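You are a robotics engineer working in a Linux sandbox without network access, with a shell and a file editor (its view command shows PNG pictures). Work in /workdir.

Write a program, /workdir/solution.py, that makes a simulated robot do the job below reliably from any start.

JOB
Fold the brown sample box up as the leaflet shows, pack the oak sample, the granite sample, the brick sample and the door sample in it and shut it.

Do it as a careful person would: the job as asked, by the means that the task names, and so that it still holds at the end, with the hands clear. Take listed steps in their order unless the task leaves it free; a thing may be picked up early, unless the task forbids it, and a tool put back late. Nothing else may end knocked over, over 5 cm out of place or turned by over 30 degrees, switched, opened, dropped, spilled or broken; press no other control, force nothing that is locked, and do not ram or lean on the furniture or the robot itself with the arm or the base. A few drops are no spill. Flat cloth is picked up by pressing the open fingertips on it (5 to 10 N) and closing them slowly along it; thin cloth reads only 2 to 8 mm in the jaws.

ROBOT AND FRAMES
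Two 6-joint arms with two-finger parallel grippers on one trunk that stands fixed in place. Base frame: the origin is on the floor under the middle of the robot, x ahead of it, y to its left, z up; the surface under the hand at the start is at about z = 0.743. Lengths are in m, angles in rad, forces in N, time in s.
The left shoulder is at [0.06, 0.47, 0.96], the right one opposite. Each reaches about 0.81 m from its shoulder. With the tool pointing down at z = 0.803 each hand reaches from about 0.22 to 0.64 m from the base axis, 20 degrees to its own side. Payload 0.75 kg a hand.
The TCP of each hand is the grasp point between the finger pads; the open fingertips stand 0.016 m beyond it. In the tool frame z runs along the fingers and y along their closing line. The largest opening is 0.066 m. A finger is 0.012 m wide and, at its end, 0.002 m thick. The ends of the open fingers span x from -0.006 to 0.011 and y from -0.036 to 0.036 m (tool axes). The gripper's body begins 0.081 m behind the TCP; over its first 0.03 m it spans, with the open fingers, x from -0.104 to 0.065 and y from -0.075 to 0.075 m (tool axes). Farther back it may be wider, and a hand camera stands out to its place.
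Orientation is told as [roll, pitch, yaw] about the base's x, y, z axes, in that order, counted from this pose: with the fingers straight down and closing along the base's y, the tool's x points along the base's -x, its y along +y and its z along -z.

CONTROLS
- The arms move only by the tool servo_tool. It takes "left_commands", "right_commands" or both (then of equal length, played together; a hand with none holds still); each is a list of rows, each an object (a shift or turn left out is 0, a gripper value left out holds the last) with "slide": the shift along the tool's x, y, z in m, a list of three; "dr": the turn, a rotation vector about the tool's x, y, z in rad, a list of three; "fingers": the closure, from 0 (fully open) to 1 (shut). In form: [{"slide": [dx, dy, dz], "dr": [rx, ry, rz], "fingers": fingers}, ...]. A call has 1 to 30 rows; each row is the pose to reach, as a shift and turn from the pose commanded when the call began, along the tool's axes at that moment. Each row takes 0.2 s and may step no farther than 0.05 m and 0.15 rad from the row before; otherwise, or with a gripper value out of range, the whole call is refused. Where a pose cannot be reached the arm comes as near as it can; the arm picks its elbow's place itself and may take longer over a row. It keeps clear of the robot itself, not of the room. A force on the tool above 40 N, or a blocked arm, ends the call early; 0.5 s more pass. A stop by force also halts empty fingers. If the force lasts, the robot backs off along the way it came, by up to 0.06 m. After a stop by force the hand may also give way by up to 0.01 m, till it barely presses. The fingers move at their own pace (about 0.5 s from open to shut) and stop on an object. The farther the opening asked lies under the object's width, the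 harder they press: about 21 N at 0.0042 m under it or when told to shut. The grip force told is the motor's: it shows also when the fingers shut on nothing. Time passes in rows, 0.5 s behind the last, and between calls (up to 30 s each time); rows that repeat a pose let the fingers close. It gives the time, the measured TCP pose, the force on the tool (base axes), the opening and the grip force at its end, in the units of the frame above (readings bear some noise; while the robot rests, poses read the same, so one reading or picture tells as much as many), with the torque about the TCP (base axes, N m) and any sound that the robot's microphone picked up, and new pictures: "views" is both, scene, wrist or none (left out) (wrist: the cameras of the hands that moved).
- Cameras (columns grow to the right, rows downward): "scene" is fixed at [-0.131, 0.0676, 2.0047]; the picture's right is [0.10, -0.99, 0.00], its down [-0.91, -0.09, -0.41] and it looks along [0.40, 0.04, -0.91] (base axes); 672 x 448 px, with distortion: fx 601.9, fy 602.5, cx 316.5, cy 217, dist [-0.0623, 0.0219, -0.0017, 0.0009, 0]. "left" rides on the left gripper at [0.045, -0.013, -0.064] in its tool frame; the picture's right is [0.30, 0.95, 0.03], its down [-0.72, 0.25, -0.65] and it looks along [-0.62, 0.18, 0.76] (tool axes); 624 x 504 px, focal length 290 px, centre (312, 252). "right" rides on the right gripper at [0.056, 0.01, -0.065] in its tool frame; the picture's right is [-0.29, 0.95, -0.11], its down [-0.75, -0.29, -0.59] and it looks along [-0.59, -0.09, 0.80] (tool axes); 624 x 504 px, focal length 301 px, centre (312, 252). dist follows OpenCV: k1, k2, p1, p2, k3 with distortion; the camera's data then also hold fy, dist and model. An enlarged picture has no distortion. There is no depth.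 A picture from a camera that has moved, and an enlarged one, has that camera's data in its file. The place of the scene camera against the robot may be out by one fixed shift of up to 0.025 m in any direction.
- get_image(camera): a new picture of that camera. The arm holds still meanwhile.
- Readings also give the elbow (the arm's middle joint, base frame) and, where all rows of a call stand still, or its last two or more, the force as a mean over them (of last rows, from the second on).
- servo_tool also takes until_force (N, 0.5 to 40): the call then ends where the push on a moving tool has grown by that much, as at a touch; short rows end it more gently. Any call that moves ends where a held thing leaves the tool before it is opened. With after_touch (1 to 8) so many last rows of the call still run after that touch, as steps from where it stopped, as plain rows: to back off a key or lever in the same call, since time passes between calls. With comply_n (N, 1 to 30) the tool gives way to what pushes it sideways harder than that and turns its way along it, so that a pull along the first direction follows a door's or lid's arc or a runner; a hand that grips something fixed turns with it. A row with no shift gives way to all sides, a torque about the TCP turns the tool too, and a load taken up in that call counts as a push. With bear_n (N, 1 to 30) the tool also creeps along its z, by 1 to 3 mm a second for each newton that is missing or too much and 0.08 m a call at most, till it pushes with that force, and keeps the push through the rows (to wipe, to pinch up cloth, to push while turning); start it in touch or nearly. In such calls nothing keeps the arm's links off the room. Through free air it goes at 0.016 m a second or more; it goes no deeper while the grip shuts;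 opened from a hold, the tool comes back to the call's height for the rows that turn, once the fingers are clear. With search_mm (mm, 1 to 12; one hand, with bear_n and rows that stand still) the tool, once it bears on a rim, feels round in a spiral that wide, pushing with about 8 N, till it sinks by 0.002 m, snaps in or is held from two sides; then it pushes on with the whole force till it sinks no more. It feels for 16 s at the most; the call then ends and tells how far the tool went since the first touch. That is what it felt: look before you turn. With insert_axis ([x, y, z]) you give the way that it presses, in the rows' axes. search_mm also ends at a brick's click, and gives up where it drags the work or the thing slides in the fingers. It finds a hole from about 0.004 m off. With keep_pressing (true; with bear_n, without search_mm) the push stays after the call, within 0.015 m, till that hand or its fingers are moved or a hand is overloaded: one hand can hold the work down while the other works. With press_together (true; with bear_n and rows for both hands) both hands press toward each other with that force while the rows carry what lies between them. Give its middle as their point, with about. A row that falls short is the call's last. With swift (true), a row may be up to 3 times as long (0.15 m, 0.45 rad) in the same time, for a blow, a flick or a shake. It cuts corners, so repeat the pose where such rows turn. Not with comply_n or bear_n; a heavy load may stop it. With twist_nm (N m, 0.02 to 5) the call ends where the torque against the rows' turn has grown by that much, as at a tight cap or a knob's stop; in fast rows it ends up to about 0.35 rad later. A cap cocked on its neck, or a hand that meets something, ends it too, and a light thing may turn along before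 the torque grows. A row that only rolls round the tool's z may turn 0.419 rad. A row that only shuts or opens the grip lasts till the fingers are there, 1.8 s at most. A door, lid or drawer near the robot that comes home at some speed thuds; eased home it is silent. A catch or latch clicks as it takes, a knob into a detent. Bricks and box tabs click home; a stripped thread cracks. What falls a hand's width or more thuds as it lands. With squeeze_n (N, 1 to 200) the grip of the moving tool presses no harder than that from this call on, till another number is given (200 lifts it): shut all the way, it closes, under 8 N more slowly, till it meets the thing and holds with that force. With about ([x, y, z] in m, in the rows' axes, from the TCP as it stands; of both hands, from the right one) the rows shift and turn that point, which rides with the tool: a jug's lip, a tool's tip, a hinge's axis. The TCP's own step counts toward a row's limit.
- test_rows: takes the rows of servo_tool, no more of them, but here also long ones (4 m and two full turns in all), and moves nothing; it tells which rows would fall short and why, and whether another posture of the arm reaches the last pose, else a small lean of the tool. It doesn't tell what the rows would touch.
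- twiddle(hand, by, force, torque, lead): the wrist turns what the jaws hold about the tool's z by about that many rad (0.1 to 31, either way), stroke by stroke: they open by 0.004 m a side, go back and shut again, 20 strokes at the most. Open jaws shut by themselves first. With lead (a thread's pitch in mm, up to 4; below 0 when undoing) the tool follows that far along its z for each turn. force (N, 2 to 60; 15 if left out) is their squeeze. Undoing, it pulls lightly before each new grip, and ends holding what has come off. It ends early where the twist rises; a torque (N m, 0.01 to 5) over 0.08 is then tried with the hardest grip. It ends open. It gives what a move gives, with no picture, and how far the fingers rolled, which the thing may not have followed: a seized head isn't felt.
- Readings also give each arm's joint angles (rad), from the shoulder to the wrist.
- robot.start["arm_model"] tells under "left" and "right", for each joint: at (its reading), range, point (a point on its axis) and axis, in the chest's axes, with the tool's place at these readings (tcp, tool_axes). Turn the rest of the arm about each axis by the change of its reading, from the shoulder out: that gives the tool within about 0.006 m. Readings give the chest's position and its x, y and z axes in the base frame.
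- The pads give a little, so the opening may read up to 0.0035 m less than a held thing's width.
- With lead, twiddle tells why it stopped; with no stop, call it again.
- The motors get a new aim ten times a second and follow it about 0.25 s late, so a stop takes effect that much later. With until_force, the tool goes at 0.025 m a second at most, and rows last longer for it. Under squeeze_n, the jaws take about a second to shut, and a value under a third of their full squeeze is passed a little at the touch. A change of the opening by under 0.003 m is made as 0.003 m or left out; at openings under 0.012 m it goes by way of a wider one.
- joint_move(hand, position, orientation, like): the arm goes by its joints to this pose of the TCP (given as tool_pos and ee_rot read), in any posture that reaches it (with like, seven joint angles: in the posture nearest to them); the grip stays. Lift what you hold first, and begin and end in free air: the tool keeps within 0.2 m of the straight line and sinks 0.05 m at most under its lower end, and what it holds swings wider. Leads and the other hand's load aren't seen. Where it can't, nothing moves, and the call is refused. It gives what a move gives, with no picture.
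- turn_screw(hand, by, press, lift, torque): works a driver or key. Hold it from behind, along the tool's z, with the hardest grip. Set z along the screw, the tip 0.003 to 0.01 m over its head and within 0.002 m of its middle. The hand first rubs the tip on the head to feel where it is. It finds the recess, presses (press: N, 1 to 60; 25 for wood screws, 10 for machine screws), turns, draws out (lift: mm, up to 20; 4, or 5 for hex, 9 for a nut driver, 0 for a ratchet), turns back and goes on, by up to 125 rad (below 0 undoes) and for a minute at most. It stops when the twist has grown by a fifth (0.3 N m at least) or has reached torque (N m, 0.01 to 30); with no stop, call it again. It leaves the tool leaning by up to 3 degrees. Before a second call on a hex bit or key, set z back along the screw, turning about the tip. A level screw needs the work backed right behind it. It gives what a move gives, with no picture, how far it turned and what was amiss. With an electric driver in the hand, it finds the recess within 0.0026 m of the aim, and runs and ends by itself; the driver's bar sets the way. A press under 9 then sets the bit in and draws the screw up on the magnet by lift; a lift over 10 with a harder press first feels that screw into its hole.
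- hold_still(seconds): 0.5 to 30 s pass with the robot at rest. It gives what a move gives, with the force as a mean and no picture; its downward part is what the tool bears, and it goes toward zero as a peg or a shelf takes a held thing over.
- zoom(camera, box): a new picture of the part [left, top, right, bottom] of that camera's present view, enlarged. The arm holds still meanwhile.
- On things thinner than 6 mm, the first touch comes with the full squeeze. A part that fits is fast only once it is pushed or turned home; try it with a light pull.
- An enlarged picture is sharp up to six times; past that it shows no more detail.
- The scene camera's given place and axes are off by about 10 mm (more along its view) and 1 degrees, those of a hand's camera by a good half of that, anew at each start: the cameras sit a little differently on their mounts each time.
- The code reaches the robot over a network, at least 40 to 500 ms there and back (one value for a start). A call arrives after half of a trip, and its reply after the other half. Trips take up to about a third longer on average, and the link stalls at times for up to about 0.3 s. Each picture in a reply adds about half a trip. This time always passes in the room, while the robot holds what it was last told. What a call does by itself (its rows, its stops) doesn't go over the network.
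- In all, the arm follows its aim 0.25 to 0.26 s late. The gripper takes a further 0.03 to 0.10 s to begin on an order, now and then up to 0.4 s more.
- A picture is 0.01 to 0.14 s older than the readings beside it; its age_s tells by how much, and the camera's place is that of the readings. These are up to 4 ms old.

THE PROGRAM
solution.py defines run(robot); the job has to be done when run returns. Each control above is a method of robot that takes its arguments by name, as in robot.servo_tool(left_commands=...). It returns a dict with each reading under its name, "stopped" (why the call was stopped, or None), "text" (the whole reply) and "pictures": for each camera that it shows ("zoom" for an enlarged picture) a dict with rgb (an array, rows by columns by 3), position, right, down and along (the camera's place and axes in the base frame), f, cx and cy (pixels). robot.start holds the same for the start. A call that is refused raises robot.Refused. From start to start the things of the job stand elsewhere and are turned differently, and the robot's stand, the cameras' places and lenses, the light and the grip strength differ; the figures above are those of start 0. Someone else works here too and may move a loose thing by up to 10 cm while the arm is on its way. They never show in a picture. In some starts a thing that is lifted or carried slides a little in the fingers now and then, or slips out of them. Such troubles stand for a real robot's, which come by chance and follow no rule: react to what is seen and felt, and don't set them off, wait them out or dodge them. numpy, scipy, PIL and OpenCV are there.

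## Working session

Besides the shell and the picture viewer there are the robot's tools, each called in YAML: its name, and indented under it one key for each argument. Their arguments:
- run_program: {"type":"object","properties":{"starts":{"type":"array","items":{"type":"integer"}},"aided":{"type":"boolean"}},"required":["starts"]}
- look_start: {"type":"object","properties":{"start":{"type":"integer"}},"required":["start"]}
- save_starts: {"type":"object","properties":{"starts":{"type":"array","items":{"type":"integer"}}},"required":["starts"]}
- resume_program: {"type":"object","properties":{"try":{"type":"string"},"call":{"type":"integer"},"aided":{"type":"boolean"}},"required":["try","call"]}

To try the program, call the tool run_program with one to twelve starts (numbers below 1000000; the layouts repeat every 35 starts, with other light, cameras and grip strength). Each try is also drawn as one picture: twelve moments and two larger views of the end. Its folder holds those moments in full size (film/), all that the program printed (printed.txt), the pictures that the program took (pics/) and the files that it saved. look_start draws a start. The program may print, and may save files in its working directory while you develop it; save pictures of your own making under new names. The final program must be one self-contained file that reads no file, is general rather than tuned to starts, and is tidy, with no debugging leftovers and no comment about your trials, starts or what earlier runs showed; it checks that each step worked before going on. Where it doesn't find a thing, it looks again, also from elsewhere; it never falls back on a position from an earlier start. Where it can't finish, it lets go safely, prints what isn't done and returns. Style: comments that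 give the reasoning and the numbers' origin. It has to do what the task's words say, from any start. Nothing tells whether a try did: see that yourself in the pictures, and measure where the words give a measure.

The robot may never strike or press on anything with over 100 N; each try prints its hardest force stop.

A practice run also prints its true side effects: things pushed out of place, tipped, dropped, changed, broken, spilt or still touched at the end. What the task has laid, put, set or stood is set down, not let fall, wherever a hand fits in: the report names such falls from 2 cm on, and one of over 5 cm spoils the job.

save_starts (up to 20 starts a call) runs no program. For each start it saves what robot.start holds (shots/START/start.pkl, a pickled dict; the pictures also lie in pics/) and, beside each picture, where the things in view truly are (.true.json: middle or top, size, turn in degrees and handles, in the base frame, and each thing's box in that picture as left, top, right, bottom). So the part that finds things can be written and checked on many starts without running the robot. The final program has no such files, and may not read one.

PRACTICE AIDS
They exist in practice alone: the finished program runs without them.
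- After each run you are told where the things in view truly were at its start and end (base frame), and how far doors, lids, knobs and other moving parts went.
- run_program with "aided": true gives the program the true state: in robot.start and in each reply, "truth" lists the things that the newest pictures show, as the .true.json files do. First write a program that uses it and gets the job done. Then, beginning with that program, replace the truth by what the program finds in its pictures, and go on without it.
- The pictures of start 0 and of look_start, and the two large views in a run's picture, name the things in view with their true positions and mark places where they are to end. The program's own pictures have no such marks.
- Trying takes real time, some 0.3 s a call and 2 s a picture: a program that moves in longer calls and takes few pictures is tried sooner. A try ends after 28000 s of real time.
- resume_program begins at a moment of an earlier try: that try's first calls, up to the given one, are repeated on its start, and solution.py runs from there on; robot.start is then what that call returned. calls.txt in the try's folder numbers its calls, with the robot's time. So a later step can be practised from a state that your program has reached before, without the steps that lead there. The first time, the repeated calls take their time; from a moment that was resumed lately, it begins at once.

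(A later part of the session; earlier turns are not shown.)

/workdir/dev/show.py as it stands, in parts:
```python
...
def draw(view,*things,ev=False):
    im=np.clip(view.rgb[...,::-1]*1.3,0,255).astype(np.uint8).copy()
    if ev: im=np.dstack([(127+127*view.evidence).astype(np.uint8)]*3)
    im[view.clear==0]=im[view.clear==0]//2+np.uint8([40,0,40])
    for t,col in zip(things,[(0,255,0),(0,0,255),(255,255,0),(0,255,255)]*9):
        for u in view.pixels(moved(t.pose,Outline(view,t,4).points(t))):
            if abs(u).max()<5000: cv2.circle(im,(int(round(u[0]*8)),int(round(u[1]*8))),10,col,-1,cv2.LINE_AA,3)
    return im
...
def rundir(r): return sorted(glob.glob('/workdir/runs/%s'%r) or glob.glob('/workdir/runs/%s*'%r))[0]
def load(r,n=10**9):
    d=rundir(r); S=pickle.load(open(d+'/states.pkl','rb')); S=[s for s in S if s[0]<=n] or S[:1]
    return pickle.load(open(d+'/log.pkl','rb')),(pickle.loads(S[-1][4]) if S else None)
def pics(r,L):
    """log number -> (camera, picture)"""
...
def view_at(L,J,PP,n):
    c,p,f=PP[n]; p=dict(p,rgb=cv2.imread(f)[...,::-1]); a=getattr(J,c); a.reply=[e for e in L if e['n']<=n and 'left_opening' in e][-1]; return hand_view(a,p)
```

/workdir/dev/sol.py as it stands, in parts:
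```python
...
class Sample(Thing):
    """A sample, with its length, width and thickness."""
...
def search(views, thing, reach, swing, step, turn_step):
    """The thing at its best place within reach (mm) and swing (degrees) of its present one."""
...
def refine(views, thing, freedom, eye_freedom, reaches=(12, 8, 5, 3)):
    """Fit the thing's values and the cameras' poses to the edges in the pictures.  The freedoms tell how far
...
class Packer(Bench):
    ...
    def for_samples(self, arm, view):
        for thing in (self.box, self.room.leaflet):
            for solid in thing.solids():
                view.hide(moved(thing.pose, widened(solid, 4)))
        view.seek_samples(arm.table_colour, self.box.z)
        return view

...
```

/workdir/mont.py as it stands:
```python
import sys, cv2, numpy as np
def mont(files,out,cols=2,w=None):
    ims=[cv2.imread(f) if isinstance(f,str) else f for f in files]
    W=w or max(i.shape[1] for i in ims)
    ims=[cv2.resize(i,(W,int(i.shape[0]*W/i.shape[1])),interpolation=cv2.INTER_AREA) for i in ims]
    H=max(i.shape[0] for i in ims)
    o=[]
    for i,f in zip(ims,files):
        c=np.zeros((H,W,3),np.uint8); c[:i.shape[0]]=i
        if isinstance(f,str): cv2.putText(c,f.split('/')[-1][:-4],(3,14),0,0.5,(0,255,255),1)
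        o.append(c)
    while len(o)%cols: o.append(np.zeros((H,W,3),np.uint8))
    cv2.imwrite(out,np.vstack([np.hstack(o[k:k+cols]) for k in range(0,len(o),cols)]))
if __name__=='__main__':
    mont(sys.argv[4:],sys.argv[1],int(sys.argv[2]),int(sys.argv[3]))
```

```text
truly, at the start (base frame, m): brown sample box middle [0.423, 0.291, 0.741], turned 9.0 degrees; oak sample middle [0.287, 0.071, 0.75], turned -29.0 degrees; brown sample box inside top [0.423, 0.293, 0.742], turned 9.0 degrees; granite sample middle [0.424, -0.006, 0.75], turned -90.0 degrees; brick sample middle [0.646, 0.113, 0.749], turned 13.0 degrees; door sample middle [0.538, -0.031, 0.748], turned -27.0 degrees; brown sample box back wall middle [0.406, 0.399, 0.741], turned to -0.0 degrees (shut 90.0, open 0.0); brown sample box right side middle [0.546, 0.311, 0.741], turned to 0.0 degrees (shut 90.0, open 0.0); brown sample box right back ear middle [0.529, 0.417, 0.741], turned to 0.0 degrees (shut 90.0, open 0.0); brown sample box left side middle [0.301, 0.271, 0.741], turned to 0.0 degrees (shut 90.0, open 0.0); brown sample box front wall middle [0.441, 0.183, 0.741], turned to -0.0 degrees (shut 90.0, open 0.0); brown sample box left back ear middle [0.284, 0.377, 0.741], turned to 0.0 degrees (shut 90.0, open 0.0); brown sample box wall top middle [0.446, 0.152, 0.741], turned to -0.0 degrees (shut 90.0, open 0.0); brown sample box right front ear middle [0.563, 0.204, 0.741], turned to -0.0 degrees (shut 90.0, open 0.0); brown sample box lid middle [0.389, 0.501, 0.741], turned to 0.0 degrees (shut 90.0, open 0.0); brown sample box left front ear middle [0.318, 0.165, 0.741], turned to -0.0 degrees (shut 90.0, open 0.0)
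truly, at the end (base frame, m): brown sample box back wall middle [0.374, 0.36, 0.769], turned to 87.9 degrees (shut 90.0, open 0.0); brown sample box lid middle [0.403, 0.29, 0.793], turned to 94.1 degrees (shut 90.0, open 0.0); brown sample box left lid wing middle [0.321, 0.253, 0.772], turned to 96.5 degrees (shut 90.0, open 0.0); brown sample box left side middle [0.316, 0.247, 0.769], turned to 89.7 degrees (shut 90.0, open 0.0); brown sample box right side middle [0.495, 0.321, 0.769], turned to 89.6 degrees (shut 90.0, open 0.0); brown sample box wall top middle [0.435, 0.211, 0.797], turned to 81.8 degrees (shut 90.0, open 0.0); brown sample box inner wall middle [0.434, 0.215, 0.77], turned to 97.4 degrees (shut 90.0, open 0.0); brown sample box front wall middle [0.437, 0.208, 0.769], turned to 89.5 degrees (shut 90.0, open 0.0); leaflet middle [0.68, 0.454, 0.872], turned -82.0 degrees
truly, parts that move: brown sample box back wall turns from 90 (shut) to 0 (open) degrees: -0 at the start, -2 to 91 on the way, 87.9 at the end; brown sample box right side turns from 90 (shut) to 0 (open) degrees: 0 at the start, 0 to 146.7 on the way, 89.6 at the end; brown sample box right back ear turns from 90 (shut) to 0 (open) degrees: 0 at the start, -25.1 to 147.5 on the way, 90.3 at the end; brown sample box left side turns from 90 (shut) to 0 (open) degrees: 0 at the start, 0 to 145.7 on the way, 89.7 at the end; brown sample box front wall turns from 90 (shut) to 0 (open) degrees: -0 at the start, -0.8 to 90.6 on the way, 89.5 at the end; brown sample box left back ear turns from 90 (shut) to 0 (open) degrees: 0 at the start, -22.4 to 149.1 on the way, 90.6 at the end; brown sample box wall top turns from 90 (shut) to 0 (open) degrees: -0 at the start, -0 to 97.6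 on the way, 81.8 at the end; brown sample box right front ear turns from 90 (shut) to 0 (open) degrees: -0 at the start, -24.8 to 141.5 on the way, 89.6 at the end

start 11: the program ran to its end; ended at 2842 s after 1122 calls; force stops 0; side effects: none; picture: runs/077_start11/film.png
truly, at the start (base frame, m): brown sample box middle [0.407, 0.134, 0.733], turned 0.0 degrees; oak sample middle [0.626, -0.083, 0.742], turned 39.0 degrees; brown sample box inside top [0.407, 0.135, 0.734], turned 0.0 degrees; granite sample middle [0.425, -0.229, 0.742], turned -29.0 degrees; brick sample middle [0.386, -0.139, 0.741], turned -52.0 degrees; door sample middle [0.524, -0.229, 0.74], turned -112.0 degrees; brown sample box back wall middle [0.406, 0.243, 0.733], turned to -0.0 degrees (shut 90.0, open 0.0); brown sample box left side middle [0.282, 0.133, 0.733], turned to 0.0 degrees (shut 90.0, open 0.0); brown sample box left back ear middle [0.282, 0.241, 0.733], turned to 0.0 degrees (shut 90.0, open 0.0); brown sample box front wall middle [0.407, 0.024, 0.733], turned to -0.0 degrees (shut 90.0, open 0.0); brown sample box right side middle [0.531, 0.134, 0.733], turned to 0.0 degrees (shut 90.0, open 0.0); brown sample box right back ear middle [0.53, 0.241, 0.733], turned to 0.0 degrees (shut 90.0, open 0.0); brown sample box wall top middle [0.407, -0.007, 0.733], turned to -0.0 degrees (shut 90.0, open 0.0); brown sample box left front ear middle [0.283, 0.026, 0.733], turned to -0.0 degrees (shut 90.0, open 0.0); brown sample box lid middle [0.406, 0.347, 0.733], turned to 0.0 degrees (shut 90.0, open 0.0); brown sample box right front ear middle [0.531, 0.026, 0.733], turned to -0.0 degrees (shut 90.0, open 0.0)
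truly, at the end (base frame, m): brown sample box middle [0.401, 0.276, 0.733], turned 15.0 degrees; brown sample box back wall middle [0.379, 0.356, 0.76], turned to 87.9 degrees (shut 90.0, open 0.0); brown sample box lid middle [0.399, 0.283, 0.785], turned to 94.3 degrees (shut 90.0, open 0.0); brown sample box left lid wing middle [0.311, 0.256, 0.763], turned to 90.5 degrees (shut 90.0, open 0.0); brown sample box left side middle [0.307, 0.251, 0.76], turned to 89.7 degrees (shut 90.0, open 0.0); brown sample box wall top middle [0.421, 0.2, 0.788], turned to 82.6 degrees (shut 90.0, open 0.0); brown sample box right side middle [0.494, 0.301, 0.76], turned to 89.6 degrees (shut 90.0, open 0.0); brown sample box lid flap middle [0.419, 0.208, 0.759], turned to 85.6 degrees (shut 90.0, open 0.0); brown sample box inner wall middle [0.42, 0.204, 0.761], turned to 96.6 degrees (shut 90.0, open 0.0); brown sample box front wall middle [0.422, 0.197, 0.76], turned to 89.5 degrees (shut 90.0, open 0.0); air scrubber switch middle [0.44, -0.43, 0.603], turned to -0.0 degrees (shut 0.0, open 50.0)
truly, parts that move: brown sample box back wall turns from 90 (shut) to 0 (open) degrees: -0 at the start, -2 to 90.5 on the way, 87.9 at the end; brown sample box left side turns from 90 (shut) to 0 (open) degrees: 0 at the start, 0 to 145.1 on the way, 89.7 at the end; brown sample box left back ear turns from 90 (shut) to 0 (open) degrees: 0 at the start, -20.7 to 148.6 on the way, 89.5 at the end; brown sample box front wall turns from 90 (shut) to 0 (open) degrees: -0 at the start, -0.4 to 91.3 on the way, 89.5 at the end; brown sample box right side turns from 90 (shut) to 0 (open) degrees: 0 at the start, 0 to 145.7 on the way, 89.6 at the end; brown sample box right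 back ear turns from 90 (shut) to 0 (open) degrees: 0 at the start, -22.4 to 148.7 on the way, 90.4 at the end; brown sample box wall top turns from 90 (shut) to 0 (open) degrees: -0 at the start, -0 to 97.6 on the way, 82.6 at the end; brown sample box left front ear turns from 90 (shut) to 0 (open) degrees: -0 at the start, -20.4 to 142.1 on the way, 89.6 at the end

start 12: the program ran to its end; ended at 2327 s after 922 calls; force stops 1, the hardest at 40 N; side effects: none; picture: runs/077_start12/film.png
truly, at the start (base frame, m): brown sample box middle [0.375, 0.388, 0.732], turned 13.0 degrees; oak sample middle [0.322, 0.025, 0.741], turned -145.0 degrees; brown sample box inside top [0.374, 0.389, 0.734], turned 13.0 degrees; granite sample middle [0.509, 0.095, 0.741], turned -120.0 degrees; brick sample middle [0.425, 0.074, 0.74], turned 78.0 degrees; door sample middle [0.504, 0.0, 0.739], turned 82.0 degrees; brown sample box back wall middle [0.349, 0.494, 0.732], turned to -0.0 degrees (shut 90.0, open 0.0); brown sample box right side middle [0.496, 0.416, 0.732], turned to 0.0 degrees (shut 90.0, open 0.0); brown sample box right back ear middle [0.47, 0.521, 0.732], turned to 0.0 degrees (shut 90.0, open 0.0); leaflet middle [0.613, 0.527, 0.863], turned -79.0 degrees; brown sample box left side middle [0.254, 0.359, 0.732], turned to 0.0 degrees (shut 90.0, open 0.0); brown sample box left back ear middle [0.229, 0.464, 0.732], turned to 0.0 degrees (shut 90.0, open 0.0); brown sample box front wall middle [0.4, 0.281, 0.732], turned to -0.0 degrees (shut 90.0, open 0.0); brown sample box lid middle [0.325, 0.595, 0.732], turned to 0.0 degrees (shut 90.0, open 0.0); brown sample box right front ear middle [0.52, 0.312, 0.732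], turned to -0.0 degrees (shut 90.0, open 0.0); brown sample box right lid wing middle [0.435, 0.625, 0.732], turned to 0.0 degrees (shut 90.0, open 0.0)
truly, at the end (base frame, m): brown sample box back wall middle [0.355, 0.359, 0.76], turned to 87.8 degrees (shut 90.0, open 0.0); brown sample box lid middle [0.373, 0.286, 0.784], turned to 94.3 degrees (shut 90.0, open 0.0); brown sample box left lid wing middle [0.284, 0.262, 0.763], turned to 91.0 degrees (shut 90.0, open 0.0); brown sample box left side middle [0.28, 0.256, 0.76], turned to 89.7 degrees (shut 90.0, open 0.0); brown sample box right side middle [0.468, 0.302, 0.76], turned to 89.7 degrees (shut 90.0, open 0.0); brown sample box wall top middle [0.393, 0.203, 0.788], turned to 81.8 degrees (shut 90.0, open 0.0); brown sample box lid flap middle [0.391, 0.211, 0.758], turned to 85.5 degrees (shut 90.0, open 0.0); brown sample box inner wall middle [0.392, 0.206, 0.761], turned to 97.3 degrees (shut 90.0, open 0.0); brown sample box front wall middle [0.394, 0.199, 0.76], turned to 89.5 degrees (shut 90.0, open 0.0); leaflet middle [0.613, 0.527, 0.863], turned -79.0 degrees
truly, parts that move: brown sample box back wall turns from 90 (shut) to 0 (open) degrees: -0 at the start, -2.5 to 90.7 on the way, 87.8 at the end; brown sample box right side turns from 90 (shut) to 0 (open) degrees: 0 at the start, 0 to 146 on the way, 89.7 at the end; brown sample box right back ear turns from 90 (shut) to 0 (open) degrees: 0 at the start, -23 to 147.5 on the way, 89.5 at the end; brown sample box left side turns from 90 (shut) to 0 (open) degrees: 0 at the start, 0 to 145.5 on the way, 89.7 at the end; brown sample box left back ear turns from 90 (shut) to 0 (open) degrees: 0 at the start, -21.8 to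 149.3 on the way, 89.5 at the end; brown sample box front wall turns from 90 (shut) to 0 (open) degrees: -0 at the start, -0.7 to 90.7 on the way, 89.5 at the end; brown sample box lid turns from 90 (shut) to 0 (open) degrees: 0 at the start, -5 to 94.3 on the way, 94.3 at the end; brown sample box right front ear turns from 90 (shut) to 0 (open) degrees: -0 at the start, -22.7 to 140.7 on the way, 89.6 at the end

start 13: the program ran to its end; ended at 2886 s after 1083 calls; force stops 1, the hardest at 40 N; side effects: none; picture: runs/077_start13/film.png
truly, at the start (base frame, m): brown sample box middle [0.398, 0.283, 0.744], turned -17.0 degrees; oak sample middle [0.333, -0.114, 0.755], turned 141.0 degrees; brown sample box inside top [0.399, 0.285, 0.746], turned -17.0 degrees; granite sample middle [0.502, 0.044, 0.753], turned 172.0 degrees; brick sample middle [0.421, -0.004, 0.754], turned -84.0 degrees; door sample middle [0.515, -0.054, 0.752], turned 80.0 degrees; brown sample box front wall middle [0.366, 0.179, 0.744], turned to -0.0 degrees (shut 90.0, open 0.0); brown sample box wall top middle [0.357, 0.149, 0.744], turned to -0.0 degrees (shut 90.0, open 0.0); brown sample box left side middle [0.279, 0.32, 0.744], turned to 0.0 degrees (shut 90.0, open 0.0); brown sample box left front ear middle [0.248, 0.217, 0.744], turned to -0.0 degrees (shut 90.0, open 0.0); brown sample box back wall middle [0.43, 0.387, 0.744], turned to -0.0 degrees (shut 90.0, open 0.0); brown sample box inner wall middle [0.348, 0.12, 0.744], turned to -0.0 degrees (shut 90.0, open 0.0); brown sample box right side middle [0.517, 0.246, 0.744], turned to 0.0 degrees (shut 90.0, open 0.0); brown sample box right front ear middle [0.485, 0.144,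 0.744], turned to -0.0 degrees (shut 90.0, open 0.0); brown sample box left back ear middle [0.311, 0.422, 0.744], turned to 0.0 degrees (shut 90.0, open 0.0); brown sample box right back ear middle [0.548, 0.349, 0.744], turned to 0.0 degrees (shut 90.0, open 0.0)
truly, at the end (base frame, m): brown sample box left back ear middle [0.306, 0.328, 0.772], turned to 89.5 degrees (shut 90.0, open 0.0); brown sample box back wall middle [0.365, 0.359, 0.772], turned to 87.9 degrees (shut 90.0, open 0.0); brown sample box lid middle [0.396, 0.29, 0.796], turned to 94.4 degrees (shut 90.0, open 0.0); brown sample box left lid wing middle [0.315, 0.251, 0.775], turned to 95.4 degrees (shut 90.0, open 0.0); brown sample box left side middle [0.31, 0.245, 0.772], turned to 89.7 degrees (shut 90.0, open 0.0); brown sample box right side middle [0.487, 0.323, 0.772], turned to 89.7 degrees (shut 90.0, open 0.0); brown sample box wall top middle [0.43, 0.212, 0.8], turned to 82.6 degrees (shut 90.0, open 0.0); brown sample box lid flap middle [0.427, 0.219, 0.77], turned to 85.4 degrees (shut 90.0, open 0.0); brown sample box inner wall middle [0.429, 0.215, 0.773], turned to 96.6 degrees (shut 90.0, open 0.0); brown sample box front wall middle [0.432, 0.209, 0.772], turned to 89.5 degrees (shut 90.0, open 0.0); air scrubber switch middle [0.529, -0.301, 0.615], turned to -0.0 degrees (shut 0.0, open 50.0)
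truly, parts that move: brown sample box front wall turns from 90 (shut) to 0 (open) degrees: -0 at the start, -0.3 to 90.7 on the way, 89.5 at the end; brown sample box wall top turns from 90 (shut) to 0 (open) degrees: -0 at the start, -0 to 98.5 on the way, 82.6 at the end; brown sample box left side turns from 90 (shut) to 0 (open) degrees: 0 at the start, 0 to 144.8 on the way, 89.7 at the end; brown sample box left front ear turns from 90 (shut) to 0 (open) degrees: -0 at the start, -19.7 to 139.6 on the way, 89.6 at the end; brown sample box back wall turns from 90 (shut) to 0 (open) degrees: -0 at the start, -2 to 90.5 on the way, 87.9 at the end; brown sample box inner wall turns from 90 (shut) to 0 (open) degrees: -0 at the start, -0 to 107.8 on the way, 96.6 at the end; brown sample box right side turns from 90 (shut) to 0 (open) degrees: 0 at the start, 0 to 145.5 on the way, 89.7 at the end; brown sample box right front ear turns from 90 (shut) to 0 (open) degrees: -0 at the start, -21.5 to 139.4 on the way, 89.6 at the end

start 14: the program ran to its end; ended at 2301 s after 931 calls; force stops 1, the hardest at 40 N; side effects: none; picture: runs/077_start14/film.png
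truly, at the start (base frame, m): brown sample box middle [0.447, 0.251, 0.747], turned -31.0 degrees; oak sample middle [0.422, -0.026, 0.756], turned 108.0 degrees; brown sample box inside top [0.448, 0.253, 0.749], turned -31.0 degrees; granite sample middle [0.342, -0.046, 0.756], turned -63.0 degrees; brick sample middle [0.534, -0.006, 0.755], turned 133.0 degrees; door sample middle [0.494, -0.169, 0.755], turned -30.0 degrees; brown sample box front wall middle [0.391, 0.157, 0.747], turned to -0.0 degrees (shut 90.0, open 0.0); brown sample box wall top middle [0.375, 0.131, 0.747], turned to -0.0 degrees (shut 90.0, open 0.0); brown sample box left front ear middle [0.285, 0.223, 0.747], turned to -0.0 degrees (shut 90.0, open 0.0); brown sample box inner wall middle [0.359, 0.105, 0.747], turned to -0.0 degrees (shut 90.0, open 0.0); brown sample box left side middle [0.341, 0.315, 0.747], turned to 0.0 degrees (shut 90.0, open 0.0); brown sample box right front ear middle [0.498, 0.095, 0.747], turned to -0.0 degrees (shut 90.0, open 0.0); brown sample box right side middle [0.554, 0.187, 0.747], turned to 0.0 degrees (shut 90.0, open 0.0); brown sample box back wall middle [0.503, 0.345, 0.747], turned to -0.0 degrees (shut 90.0, open 0.0); brown sample box left back ear middle [0.396, 0.407, 0.747], turned to 0.0 degrees (shut 90.0, open 0.0); brown sample box right back ear middle [0.609, 0.28, 0.747], turned to 0.0 degrees (shut 90.0, open 0.0)
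truly, at the end (base frame, m): brown sample box left lid wing middle [0.381, 0.299, 0.778], turned to 98.9 degrees (shut 90.0, open 0.0); brown sample box left side middle [0.373, 0.298, 0.775], turned to 91.4 degrees (shut 90.0, open 0.0); brown sample box lid middle [0.465, 0.27, 0.799], turned to 94.6 degrees (shut 90.0, open 0.0); brown sample box back wall middle [0.492, 0.341, 0.775], turned to 87.9 degrees (shut 90.0, open 0.0); brown sample box wall top middle [0.434, 0.19, 0.803], turned to 82.6 degrees (shut 90.0, open 0.0); brown sample box lid flap middle [0.437, 0.198, 0.772], turned to 85.2 degrees (shut 90.0, open 0.0); brown sample box inner wall middle [0.436, 0.194, 0.776], turned to 96.6 degrees (shut 90.0, open 0.0); brown sample box front wall middle [0.433, 0.187, 0.775], turned to 89.5 degrees (shut 90.0, open 0.0); brown sample box right side middle [0.552, 0.229, 0.775], turned to 91.4 degrees (shut 90.0, open 0.0); air scrubber switch middle [0.491, -0.379, 0.618], turned to -0.0 degrees (shut 0.0, open 50.0)
truly, parts that move: brown sample box front wall turns from 90 (shut) to 0 (open) degrees: -0 at the start, -0 to 90.7 on the way, 89.5 at the end; brown sample box wall top turns from 90 (shut) to 0 (open) degrees: -0 at the start, -0.1 to 97.3 on the way, 82.6 at the end; brown sample box left front ear turns from 90 (shut) to 0 (open) degrees: -0 at the start, -23.9 to 139.7 on the way, 89.6 at the end; brown sample box inner wall turns from 90 (shut) to 0 (open) degrees: -0 at the start, -0.1 to 108.5 on the way, 96.6 at the end; brown sample box left side turns from 90 (shut) to 0 (open) degrees: 0 at the start, 0 to 146.4 on the way, 91.4 at the end; brown sample box right front ear turns from 90 (shut) to 0 (open) degrees: -0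 at the start, -18.8 to 140.5 on the way, 89.6 at the end; brown sample box right side turns from 90 (shut) to 0 (open) degrees: 0 at the start, 0 to 144.5 on the way, 91.4 at the end; brown sample box back wall turns from 90 (shut) to 0 (open) degrees: -0 at the start, -2.1 to 90.5 on the way, 87.9 at the end

start 15: the program ran to its end; ended at 2919 s after 1177 calls; force stops 1, the hardest at 40 N; side effects: none; picture: runs/077_start15/film.png
truly, at the start (base frame, m): brown sample box middle [0.459, 0.227, 0.736], turned 1.0 degrees; oak sample middle [0.474, -0.18, 0.747], turned -110.0 degrees; brown sample box inside top [0.459, 0.229, 0.738], turned 1.0 degrees; granite sample middle [0.56, -0.145, 0.744], turned 91.0 degrees; brick sample middle [0.231, -0.124, 0.745], turned 97.0 degrees; door sample middle [0.397, -0.081, 0.743], turned -98.0 degrees; brown sample box left front ear middle [0.338, 0.117, 0.736], turned to -0.0 degrees (shut 90.0, open 0.0); brown sample box left side middle [0.335, 0.224, 0.736], turned to 0.0 degrees (shut 90.0, open 0.0); brown sample box front wall middle [0.462, 0.118, 0.736], turned to -0.0 degrees (shut 90.0, open 0.0); brown sample box wall top middle [0.462, 0.087, 0.736], turned to -0.0 degrees (shut 90.0, open 0.0); brown sample box inner wall middle [0.463, 0.057, 0.736], turned to -0.0 degrees (shut 90.0, open 0.0); brown sample box left back ear middle [0.332, 0.332, 0.736], turned to 0.0 degrees (shut 90.0, open 0.0); brown sample box back wall middle [0.456, 0.337, 0.736], turned to -0.0 degrees (shut 90.0, open 0.0); brown sample box right front ear middle [0.586, 0.123, 0.736], turned to -0.0 degrees (shut 90.0, open 0.0); brown sample box right side middle [0.583, 0.23, 0.736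], turned to 0.0 degrees (shut 90.0, open 0.0); brown sample box left lid wing middle [0.341, 0.441, 0.736], turned to 0.0 degrees (shut 90.0, open 0.0)
truly, at the end (base frame, m): brown sample box back wall middle [0.4, 0.268, 0.764], turned to 87.8 degrees (shut 90.0, open 0.0); brown sample box left lid wing middle [0.291, 0.218, 0.769], turned to 95.3 degrees (shut 90.0, open 0.0); brown sample box left side middle [0.285, 0.216, 0.764], turned to 91.4 degrees (shut 90.0, open 0.0); brown sample box lid middle [0.379, 0.196, 0.79], turned to 93.1 degrees (shut 90.0, open 0.0); brown sample box wall top middle [0.355, 0.113, 0.791], turned to 93.6 degrees (shut 90.0, open 0.0); brown sample box right lid wing middle [0.462, 0.168, 0.769], turned to 100.7 degrees (shut 90.0, open 0.0); air scrubber switch middle [0.38, -0.372, 0.607], turned to -0.0 degrees (shut 0.0, open 50.0); brown sample box lid flap middle [0.357, 0.121, 0.766], turned to 86.7 degrees (shut 90.0, open 0.0); brown sample box inner wall middle [0.356, 0.117, 0.764], turned to 85.7 degrees (shut 90.0, open 0.0); brown sample box front wall middle [0.354, 0.11, 0.764], turned to 89.5 degrees (shut 90.0, open 0.0); brown sample box right side middle [0.469, 0.162, 0.764], turned to 91.4 degrees (shut 90.0, open 0.0)
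truly, parts that move: brown sample box left front ear turns from 90 (shut) to 0 (open) degrees: -0 at the start, -21.8 to 142.1 on the way, 89.6 at the end; brown sample box left side turns from 90 (shut) to 0 (open) degrees: 0 at the start, 0 to 145.6 on the way, 91.4 at the end; brown sample box front wall turns from 90 (shut) to 0 (open) degrees: -0 at the start, -2.1 to 90.7 on the way, 89.5 at the end; brown sample box wall top turns from 90 (shut) to 0 (open) degrees: -0 at the start, -0.2 to 97.4 on the way, 93.6 at the end; brown sample box inner wall turns from 90 (shut) to 0 (open) degrees: -0 at the start, -0.4 to 108.5 on the way, 85.7 at the end; brown sample box left back ear turns from 90 (shut) to 0 (open) degrees: 0 at the start, -22 to 148.2 on the way, 89.5 at the end; brown sample box back wall turns from 90 (shut) to 0 (open) degrees: -0 at the start, -2 to 90.5 on the way, 87.8 at the end; brown sample box right front ear turns from 90 (shut) to 0 (open) degrees: -0 at the start, -23.5 to 141.3 on the way, 89.6 at the end

start 17: the program ran to its end; ended at 2704 s after 1050 calls; force stops 1, the hardest at 40 N; side effects: none; picture: runs/077_start17/film.png
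truly, at the start (base frame, m): brown sample box middle [0.347, 0.178, 0.743], turned 23.0 degrees; oak sample middle [0.428, -0.057, 0.752], turned -87.0 degrees; brown sample box inside top [0.346, 0.179, 0.744], turned 23.0 degrees; granite sample middle [0.622, -0.159, 0.751], turned 40.0 degrees; brick sample middle [0.317, -0.082, 0.751], turned 179.0 degrees; door sample middle [0.369, -0.159, 0.75], turned -166.0 degrees; brown sample box front wall middle [0.39, 0.078, 0.743], turned to -0.0 degrees (shut 90.0, open 0.0); brown sample box right side middle [0.461, 0.227, 0.743], turned to 0.0 degrees (shut 90.0, open 0.0); brown sample box wall top middle [0.402, 0.049, 0.743], turned to -0.0 degrees (shut 90.0, open 0.0); brown sample box back wall middle [0.303, 0.278, 0.743], turned to -0.0 degrees (shut 90.0, open 0.0); brown sample box right front ear middle [0.503, 0.128, 0.743], turned to -0.0 degrees (shut 90.0, open 0.0); brown sample box left side middle [0.233, 0.128, 0.743], turned to 0.0 degrees (shut 90.0, open 0.0); brown sample box right back ear middle [0.418, 0.326, 0.743], turned to 0.0 degrees (shut 90.0, open 0.0); brown sample box inner wall middle [0.415, 0.021, 0.743], turned to -0.0 degrees (shut 90.0, open 0.0); brown sample box left front ear middle [0.276, 0.03, 0.743], turned to -0.0 degrees (shut 90.0, open 0.0); brown sample box left back ear middle [0.19, 0.227, 0.743], turned to 0.0 degrees (shut 90.0, open 0.0)
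truly, at the end (base frame, m): brown sample box left back ear middle [0.294, 0.318, 0.77], turned to 89.5 degrees (shut 90.0, open 0.0); brown sample box back wall middle [0.358, 0.339, 0.77], turned to 87.9 degrees (shut 90.0, open 0.0); brown sample box lid middle [0.377, 0.266, 0.795], turned to 94.4 degrees (shut 90.0, open 0.0); brown sample box left lid wing middle [0.29, 0.24, 0.773], turned to 93.9 degrees (shut 90.0, open 0.0); brown sample box left side middle [0.285, 0.235, 0.77], turned to 89.7 degrees (shut 90.0, open 0.0); brown sample box right side middle [0.472, 0.283, 0.77], turned to 89.7 degrees (shut 90.0, open 0.0); brown sample box wall top middle [0.398, 0.183, 0.798], turned to 84.3 degrees (shut 90.0, open 0.0); brown sample box lid flap middle [0.396, 0.191, 0.769], turned to 85.4 degrees (shut 90.0, open 0.0); brown sample box inner wall middle [0.397, 0.187, 0.771], turned to 94.9 degrees (shut 90.0, open 0.0); brown sample box front wall middle [0.399, 0.18, 0.77], turned to 89.5 degrees (shut 90.0, open 0.0); air scrubber switch middle [0.47, -0.426, 0.614], turned to -0.0 degrees (shut 0.0, open 50.0)
truly, parts that move: brown sample box front wall turns from 90 (shut) to 0 (open) degrees: -0 at the start, -0.6 to 90.6 on the way, 89.5 at the end; brown sample box right side turns from 90 (shut) to 0 (open) degrees: 0 at the start, 0 to 146.1 on the way, 89.7 at the end; brown sample box wall top turns from 90 (shut) to 0 (open) degrees: -0 at the start, -0 to 97.5 on the way, 84.3 at the end; brown sample box back wall turns from 90 (shut) to 0 (open) degrees: -0 at the start, -2.4 to 89.3 on the way, 87.9 at the end; brown sample box right front ear turns from 90 (shut) to 0 (open) degrees: -0 at the start, -23 to 140.2 on the way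, 89.6 at the end; brown sample box left side turns from 90 (shut) to 0 (open) degrees: 0 at the start, 0 to 144.9 on the way, 89.7 at the end; brown sample box right back ear turns from 90 (shut) to 0 (open) degrees: 0 at the start, -23.3 to 146.7 on the way, 89.5 at the end; brown sample box inner wall turns from 90 (shut) to 0 (open) degrees: -0 at the start, -0 to 108.3 on the way, 94.9 at the end

start 18: the program ran to its end; ended at 2363 s after 958 calls; force stops 0; side effects: none; picture: runs/077_start18/film.png
truly, at the start (base frame, m): brown sample box middle [0.289, 0.169, 0.744], turned -8.0 degrees; oak sample middle [0.448, -0.122, 0.755], turned 119.0 degrees; brown sample box inside top [0.289, 0.171, 0.746], turned -8.0 degrees; granite sample middle [0.219, -0.158, 0.752], turned -102.0 degrees; brick sample middle [0.334, -0.098, 0.753], turned -133.0 degrees; door sample middle [0.399, -0.235, 0.751], turned 139.0 degrees; brown sample box front wall middle [0.274, 0.061, 0.744], turned to -0.0 degrees (shut 90.0, open 0.0); brown sample box wall top middle [0.269, 0.031, 0.744], turned to -0.0 degrees (shut 90.0, open 0.0); brown sample box inner wall middle [0.265, 0.0, 0.744], turned to -0.0 degrees (shut 90.0, open 0.0); brown sample box right front ear middle [0.397, 0.045, 0.744], turned to -0.0 degrees (shut 90.0, open 0.0); brown sample box right side middle [0.412, 0.152, 0.744], turned to 0.0 degrees (shut 90.0, open 0.0); brown sample box left side middle [0.166, 0.187, 0.744], turned to 0.0 degrees (shut 90.0, open 0.0); brown sample box back wall middle [0.305, 0.277, 0.744], turned to -0.0 degrees (shut 90.0, open 0.0); brown sample box right back ear middle [0.427, 0.258, 0.744], turned to 0.0 degrees (shut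 90.0, open 0.0); brown sample box left back ear middle [0.182, 0.293, 0.744], turned to 0.0 degrees (shut 90.0, open 0.0); leaflet middle [0.635, 0.166, 0.876], turned -96.0 degrees
truly, at the end (base frame, m): brown sample box back wall middle [0.336, 0.316, 0.772], turned to 87.8 degrees (shut 90.0, open 0.0); brown sample box lid middle [0.358, 0.243, 0.796], turned to 94.5 degrees (shut 90.0, open 0.0); brown sample box left lid wing middle [0.272, 0.215, 0.775], turned to 94.5 degrees (shut 90.0, open 0.0); brown sample box left side middle [0.268, 0.209, 0.772], turned to 89.7 degrees (shut 90.0, open 0.0); brown sample box right side middle [0.453, 0.264, 0.772], turned to 89.7 degrees (shut 90.0, open 0.0); brown sample box wall top middle [0.383, 0.161, 0.8], turned to 83.9 degrees (shut 90.0, open 0.0); brown sample box lid flap middle [0.38, 0.169, 0.77], turned to 85.3 degrees (shut 90.0, open 0.0); brown sample box inner wall middle [0.382, 0.165, 0.773], turned to 95.3 degrees (shut 90.0, open 0.0); brown sample box front wall middle [0.384, 0.158, 0.772], turned to 89.5 degrees (shut 90.0, open 0.0); air scrubber switch middle [0.326, -0.459, 0.615], turned to -0.0 degrees (shut 0.0, open 50.0)
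truly, parts that move: brown sample box front wall turns from 90 (shut) to 0 (open) degrees: -0 at the start, -1.2 to 91.2 on the way, 89.5 at the end; brown sample box wall top turns from 90 (shut) to 0 (open) degrees: -0 at the start, -0 to 97.4 on the way, 83.9 at the end; brown sample box inner wall turns from 90 (shut) to 0 (open) degrees: -0 at the start, -0 to 107.7 on the way, 95.3 at the end; brown sample box right front ear turns from 90 (shut) to 0 (open) degrees: -0 at the start, -24 to 139 on the way, 89.6 at the end; brown sample box right side turns from 90 (shut) to 0 (open) degrees: 0 at the start, 0 to 146.4 on the way, 89.7 at the end; brown sample box left side turns from 90 (shut) to 0 (open) degrees: 0 at the start, 0 to 144.4 on the way, 89.7 at the end; brown sample box back wall turns from 90 (shut) to 0 (open) degrees: -0 at the start, -2 to 90.5 on the way, 87.8 at the end; brown sample box right back ear turns from 90 (shut) to 0 (open) degrees: 0 at the start, -24.3 to 149 on the way, 89.5 at the end

start 19: the program ran to its end; ended at 2319 s after 831 calls; force stops 0; side effects: none; picture: runs/077_start19/film.png
truly, at the start (base frame, m): brown sample box middle [0.381, 0.346, 0.74], turned 7.0 degrees; oak sample middle [0.492, -0.037, 0.749], turned -142.0 degrees; brown sample box inside top [0.381, 0.348, 0.742], turned 7.0 degrees; granite sample middle [0.504, -0.137, 0.749], turned -104.0 degrees; brick sample middle [0.277, 0.031, 0.749], turned 89.0 degrees; door sample middle [0.375, 0.027, 0.747], turned 142.0 degrees; brown sample box front wall middle [0.393, 0.238, 0.74], turned to -0.0 degrees (shut 90.0, open 0.0); brown sample box right side middle [0.504, 0.361, 0.74], turned to -0.0 degrees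 (shut 90.0, open 0.0); brown sample box back wall middle [0.368, 0.455, 0.74], turned to -0.0 degrees (shut 90.0, open 0.0); brown sample box wall top middle [0.397, 0.207, 0.74], turned to -0.0 degrees (shut 90.0, open 0.0); brown sample box left side middle [0.257, 0.332, 0.74], turned to 0.0 degrees (shut 90.0, open 0.0); brown sample box right front ear middle [0.516, 0.254, 0.74], turned to -0.0 degrees (shut 90.0, open 0.0); brown sample box right back ear middle [0.492, 0.468, 0.74], turned to 0.0 degrees (shut 90.0, open 0.0); brown sample box inner wall middle [0.401, 0.177, 0.74], turned to -0.0 degrees (shut 90.0, open 0.0); brown sample box left front ear middle [0.27, 0.225, 0.74], turned to -0.0 degrees (shut 90.0, open 0.0); brown sample box left back ear middle [0.245, 0.439, 0.74], turned to 0.0 degrees (shut 90.0, open 0.0)
truly, at the end (base frame, m): brown sample box middle [0.385, 0.279, 0.74], turned 14.0 degrees; brown sample box left back ear middle [0.3, 0.338, 0.768], turned to 89.9 degrees (shut 90.0, open 0.0); brown sample box back wall middle [0.364, 0.359, 0.768], turned to 88.0 degrees (shut 90.0, open 0.0); brown sample box lid middle [0.383, 0.286, 0.792], turned to 94.4 degrees (shut 90.0, open 0.0); brown sample box left lid wing middle [0.297, 0.261, 0.771], turned to 95.9 degrees (shut 90.0, open 0.0); brown sample box left side middle [0.291, 0.255, 0.768], turned to 89.7 degrees (shut 90.0, open 0.0); brown sample box right side middle [0.478, 0.303, 0.768], turned to 89.7 degrees (shut 90.0, open 0.0); brown sample box wall top middle [0.404, 0.203, 0.796], turned to 81.8 degrees (shut 90.0, open 0.0); brown sample box lid flap middle [0.402, 0.211, 0.766], turned to 85.5 degrees (shut 90.0, open 0.0); brown sample box inner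 wall middle [0.403, 0.207, 0.769], turned to 97.3 degrees (shut 90.0, open 0.0); brown sample box front wall middle [0.405, 0.2, 0.768], turned to 89.5 degrees (shut 90.0, open 0.0); air scrubber switch middle [0.389, -0.351, 0.611], turned to -0.0 degrees (shut 0.0, open 50.0)
truly, parts that move: brown sample box front wall turns from 90 (shut) to 0 (open) degrees: -0 at the start, -0 to 90.6 on the way, 89.5 at the end; brown sample box right side turns from 90 (shut) to 0 (open) degrees: -0 at the start, -0 to 146.5 on the way, 89.7 at the end; brown sample box back wall turns from 90 (shut) to 0 (open) degrees: -0 at the start, -2 to 90.6 on the way, 88 at the end; brown sample box wall top turns from 90 (shut) to 0 (open) degrees: -0 at the start, -0 to 97.5 on the way, 81.8 at the end; brown sample box left side turns from 90 (shut) to 0 (open) degrees: 0 at the start, 0 to 143.8 on the way, 89.7 at the end; brown sample box right front ear turns from 90 (shut) to 0 (open) degrees: -0 at the start, -24.1 to 139.9 on the way, 89.6 at the end; brown sample box right back ear turns from 90 (shut) to 0 (open) degrees: 0 at the start, -24.4 to 148.8 on the way, 90 at the end; brown sample box inner wall turns from 90 (shut) to 0 (open) degrees: -0 at the start, -0 to 108.4 on the way, 97.3 at the end
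```

```bash
cd /workdir; ./sb 077 | cut -c1-420
```

```text
== start10: 853 DONE 400 285 22.7 (d-5,1,1 t0);
== start11: 885 take the fingers have not got hold of a sample;1122 DONE 398 280 15.6 (d-3,4,1 t0);
== start12: 654 bend force 40 N;922 DONE 373 286 14.3 (d-1,7,0 t0);
== start13: 576 bend force 40 N;944 take the fingers have not got hold of a sample;1083 DONE 397 281 23.2 (d-2,-3,-1 t0);
== start14: 189 bear force 40 N;877 close_lid the tuck has landed on the front wall;931 DONE 448 264 -20.7 (d-14,0,0 t0);
== start15: 215 bear force 40 N;829 draw a sample is no longer where it was;855 draw a sample is no longer where it was;1062 close_lid the tuck has landed on the front wall;1111 shut the lid does not stay shut;1177 DONE 384 189 -16.2 (d7,-0,-0 t0);
== start17: 137 bear force 40 N;1050 DONE 382 258 15.4 (d4,-1,0 t0);
== start18: 958 DONE 369 233 15.8 (d9,-3,-1 t0);
== start19: 831 DONE 381 280 14.6 (d-4,1,1 t0);
== start5: 274 bend force 40 N;934 shut the lid does not stay shut;975 shut the lid does not stay shut;983 DONE 384 301 14.7 (d5,-7,-0 t0);
== start7: 767 take a sample is no longer where it was;789 take a sample is no longer where it was;812 take a sample is no longer where it was;834 take a sample is no longer where it was;856 take a sample is no longer where it was;878 take a sample is no longer where it was;878 FAILED  GiveUp(Setback('a sample is no longer where it w;
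== start9: 1001 DONE 382 259 15.5 (d5,-4,-1 t0);
```

```bash
cd /workdir && sed -n '/^75[0-9] /,/^79[0-9] /p' runs/077_start7/log.txt | cut -c1-130 | grep -v False; sed -n '/^81[0-9] /,/^9[3-9][0-9] /p' runs/077_start15/log.txt | cut -c1-130 | grep -v "False\|look\|let_go\|pack\|find_s" | grep -v "oak\|gran\|door"; cat > dev/d.py <<'E'
from show import *
ims=[]
for r,n,xy in (('077_start7',767,None),('077_start15',829,None),('077_start15',855,None)):
    L,J=load(r,n); PP=pics(r,L); side=PP[n][0]
    v=J.for_samples(getattr(J,side),view_at(L,J,PP,n))
    l=[l for l in open(rundir(r)+'/log.txt') if int(l.split()[0])<n and (' take ' in l or ' draw ' in l) and '[' in l][-1]
    s=Sample([*map(float,l.split('[')[1].split(']')[0].split()),*Sample.USUAL],J.box.z)
    f=refine([v], search([v], s, 15, 12, 3, 3), (5, 5, 5, 1.5, 1.5, 1), (0.3, 0.001), (16, 8, 5)); print(f.points,f.share,f.thing.values)
    ims.append(np.vstack([cv2.resize(draw(v,s,f.thing,ev=e),None,fx=.7,fy=.7) for e in (0,1)]))
cv2.imwrite('tmp/o.png',np.hstack(ims))
E
./py dev/d.py
```

```text
754 1849s    carry left [440. 200. 747.]
765 1872s    look 409 237 -17.1 (d-3,1,1 t0) lfe=86/90 n206 0.92 F7
765 1872s    tray [ 36. -27.] 1.00
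765 1872s  pack 2
765 1872s   lay_elsewhere [ 259. -119.   85.] 
765 1872s    take left [ 259. -119.   85.] [-4. -0. 11.]
767 1879s     SETBACK in take a sample is no longer where it was
767 1879s  let_go 
772 1892s  look 410 238 -17.2 (d-2,2,1 t0) n205 0.93 F10
772 1892s  pack 2
772 1892s   find_samples 
783 1923s    sample [417.8 -58.6  14.5  76.7  48.6  20.5] 148 0.93 True oak s d[1. 1.] 0 size[75. 49. 21.]
783 1923s    sample [ 564.  -122.6  102.9   66.4   46.1   20.4] 111 0.91 True door  d[2. 1.] -0 size[67. 46. 18.]
783 1923s    sample [ 564.  -122.6  102.9   66.4   46.1   20.4] 111 0.91 True door  d[2. 1.] -0 size[67. 46. 18.]
783 1923s    sample [ 258.3 -121.4   85.6   58.2   41.9   20.5] 35 0.69 True grani d[ 0. -1.] 1 size[61. 42. 21.]
784 1927s   lay_elsewhere [ 258. -121.   86.] 
784 1927s    take left [ 258. -121.   86.] [-5. -0. 12.]
789 1937s     SETBACK in take a sample is no longer where it was
789 1937s  let_go 
795 1952s  look 410 237 -17.1 (d-2,1,1 t0) n204 0.91 F7
823 1985s    sample [245.2 -77.  101.2  70.5  45.7  20.5] 95 0.98 True brick d[7. 0.] 0 size[69. 44. 20.]
824 1990s   lay_elsewhere [245. -77. 101.] 
824 1990s   draw [245. -77. 101.] [380.   0. 743.]
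829 2006s    SETBACK in draw a sample is no longer where it was
849 2060s    sample [245.1 -77.  101.2  70.5  45.6  20.5] 95 0.98 True brick d[ 7. -0.] 0 size[69. 44. 20.]
850 2064s   lay_elsewhere [245. -77. 101.] 
850 2064s   draw [245. -77. 101.] [380.   0. 743.]
855 2081s    SETBACK in draw a sample is no longer where it was
875 2134s    sample [245.2 -77.  101.1  70.5  45.6  20.5] 95 0.98 True brick d[ 7. -0.] 0 size[69. 44. 20.]
876 2138s   lay_elsewhere [245. -77. 101.] 
876 2138s   draw [245. -77. 101.] [380.   0. 743.]
893 2189s    sample [274.9 -33.  104.4  70.1  46.4  20.5] 103 0.97 True brick d[8. 0.] 0 size[69. 44. 20.]
894 2193s   lay_in_tray [275. -33. 104.] [-3.  0.  7.]
894 2193s    take left [275. -33. 104.] [-3.  0.  7.]
902 2206s    carry left [431. 197. 748.]
912 2228s    tray [-38. -25.] 1.00
912 2228s   lay_elsewhere [405. -81.  82.] 
912 2228s    take right [405. -81.  82.] [-3.  0.  7.]
923 2250s    carry right [330. -23. 745.]
928 2259s   lay_in_tray [330. -20.  90.] [3. 0. 7.]
928 2259s    take left [330. -20.  90.] [3. 0. 7.]
937 2281s    carry left [507. 183. 748.]
18 0.36 [ 256.9 -130.1   85.9   68.3   44.2   20.6]
22 0.5238095238095238 [244.3 -77.6 101.1  68.3  46.8  21.4]
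24 0.6 [244.7 -77.8 100.1  68.7  45.1  21.2]
```

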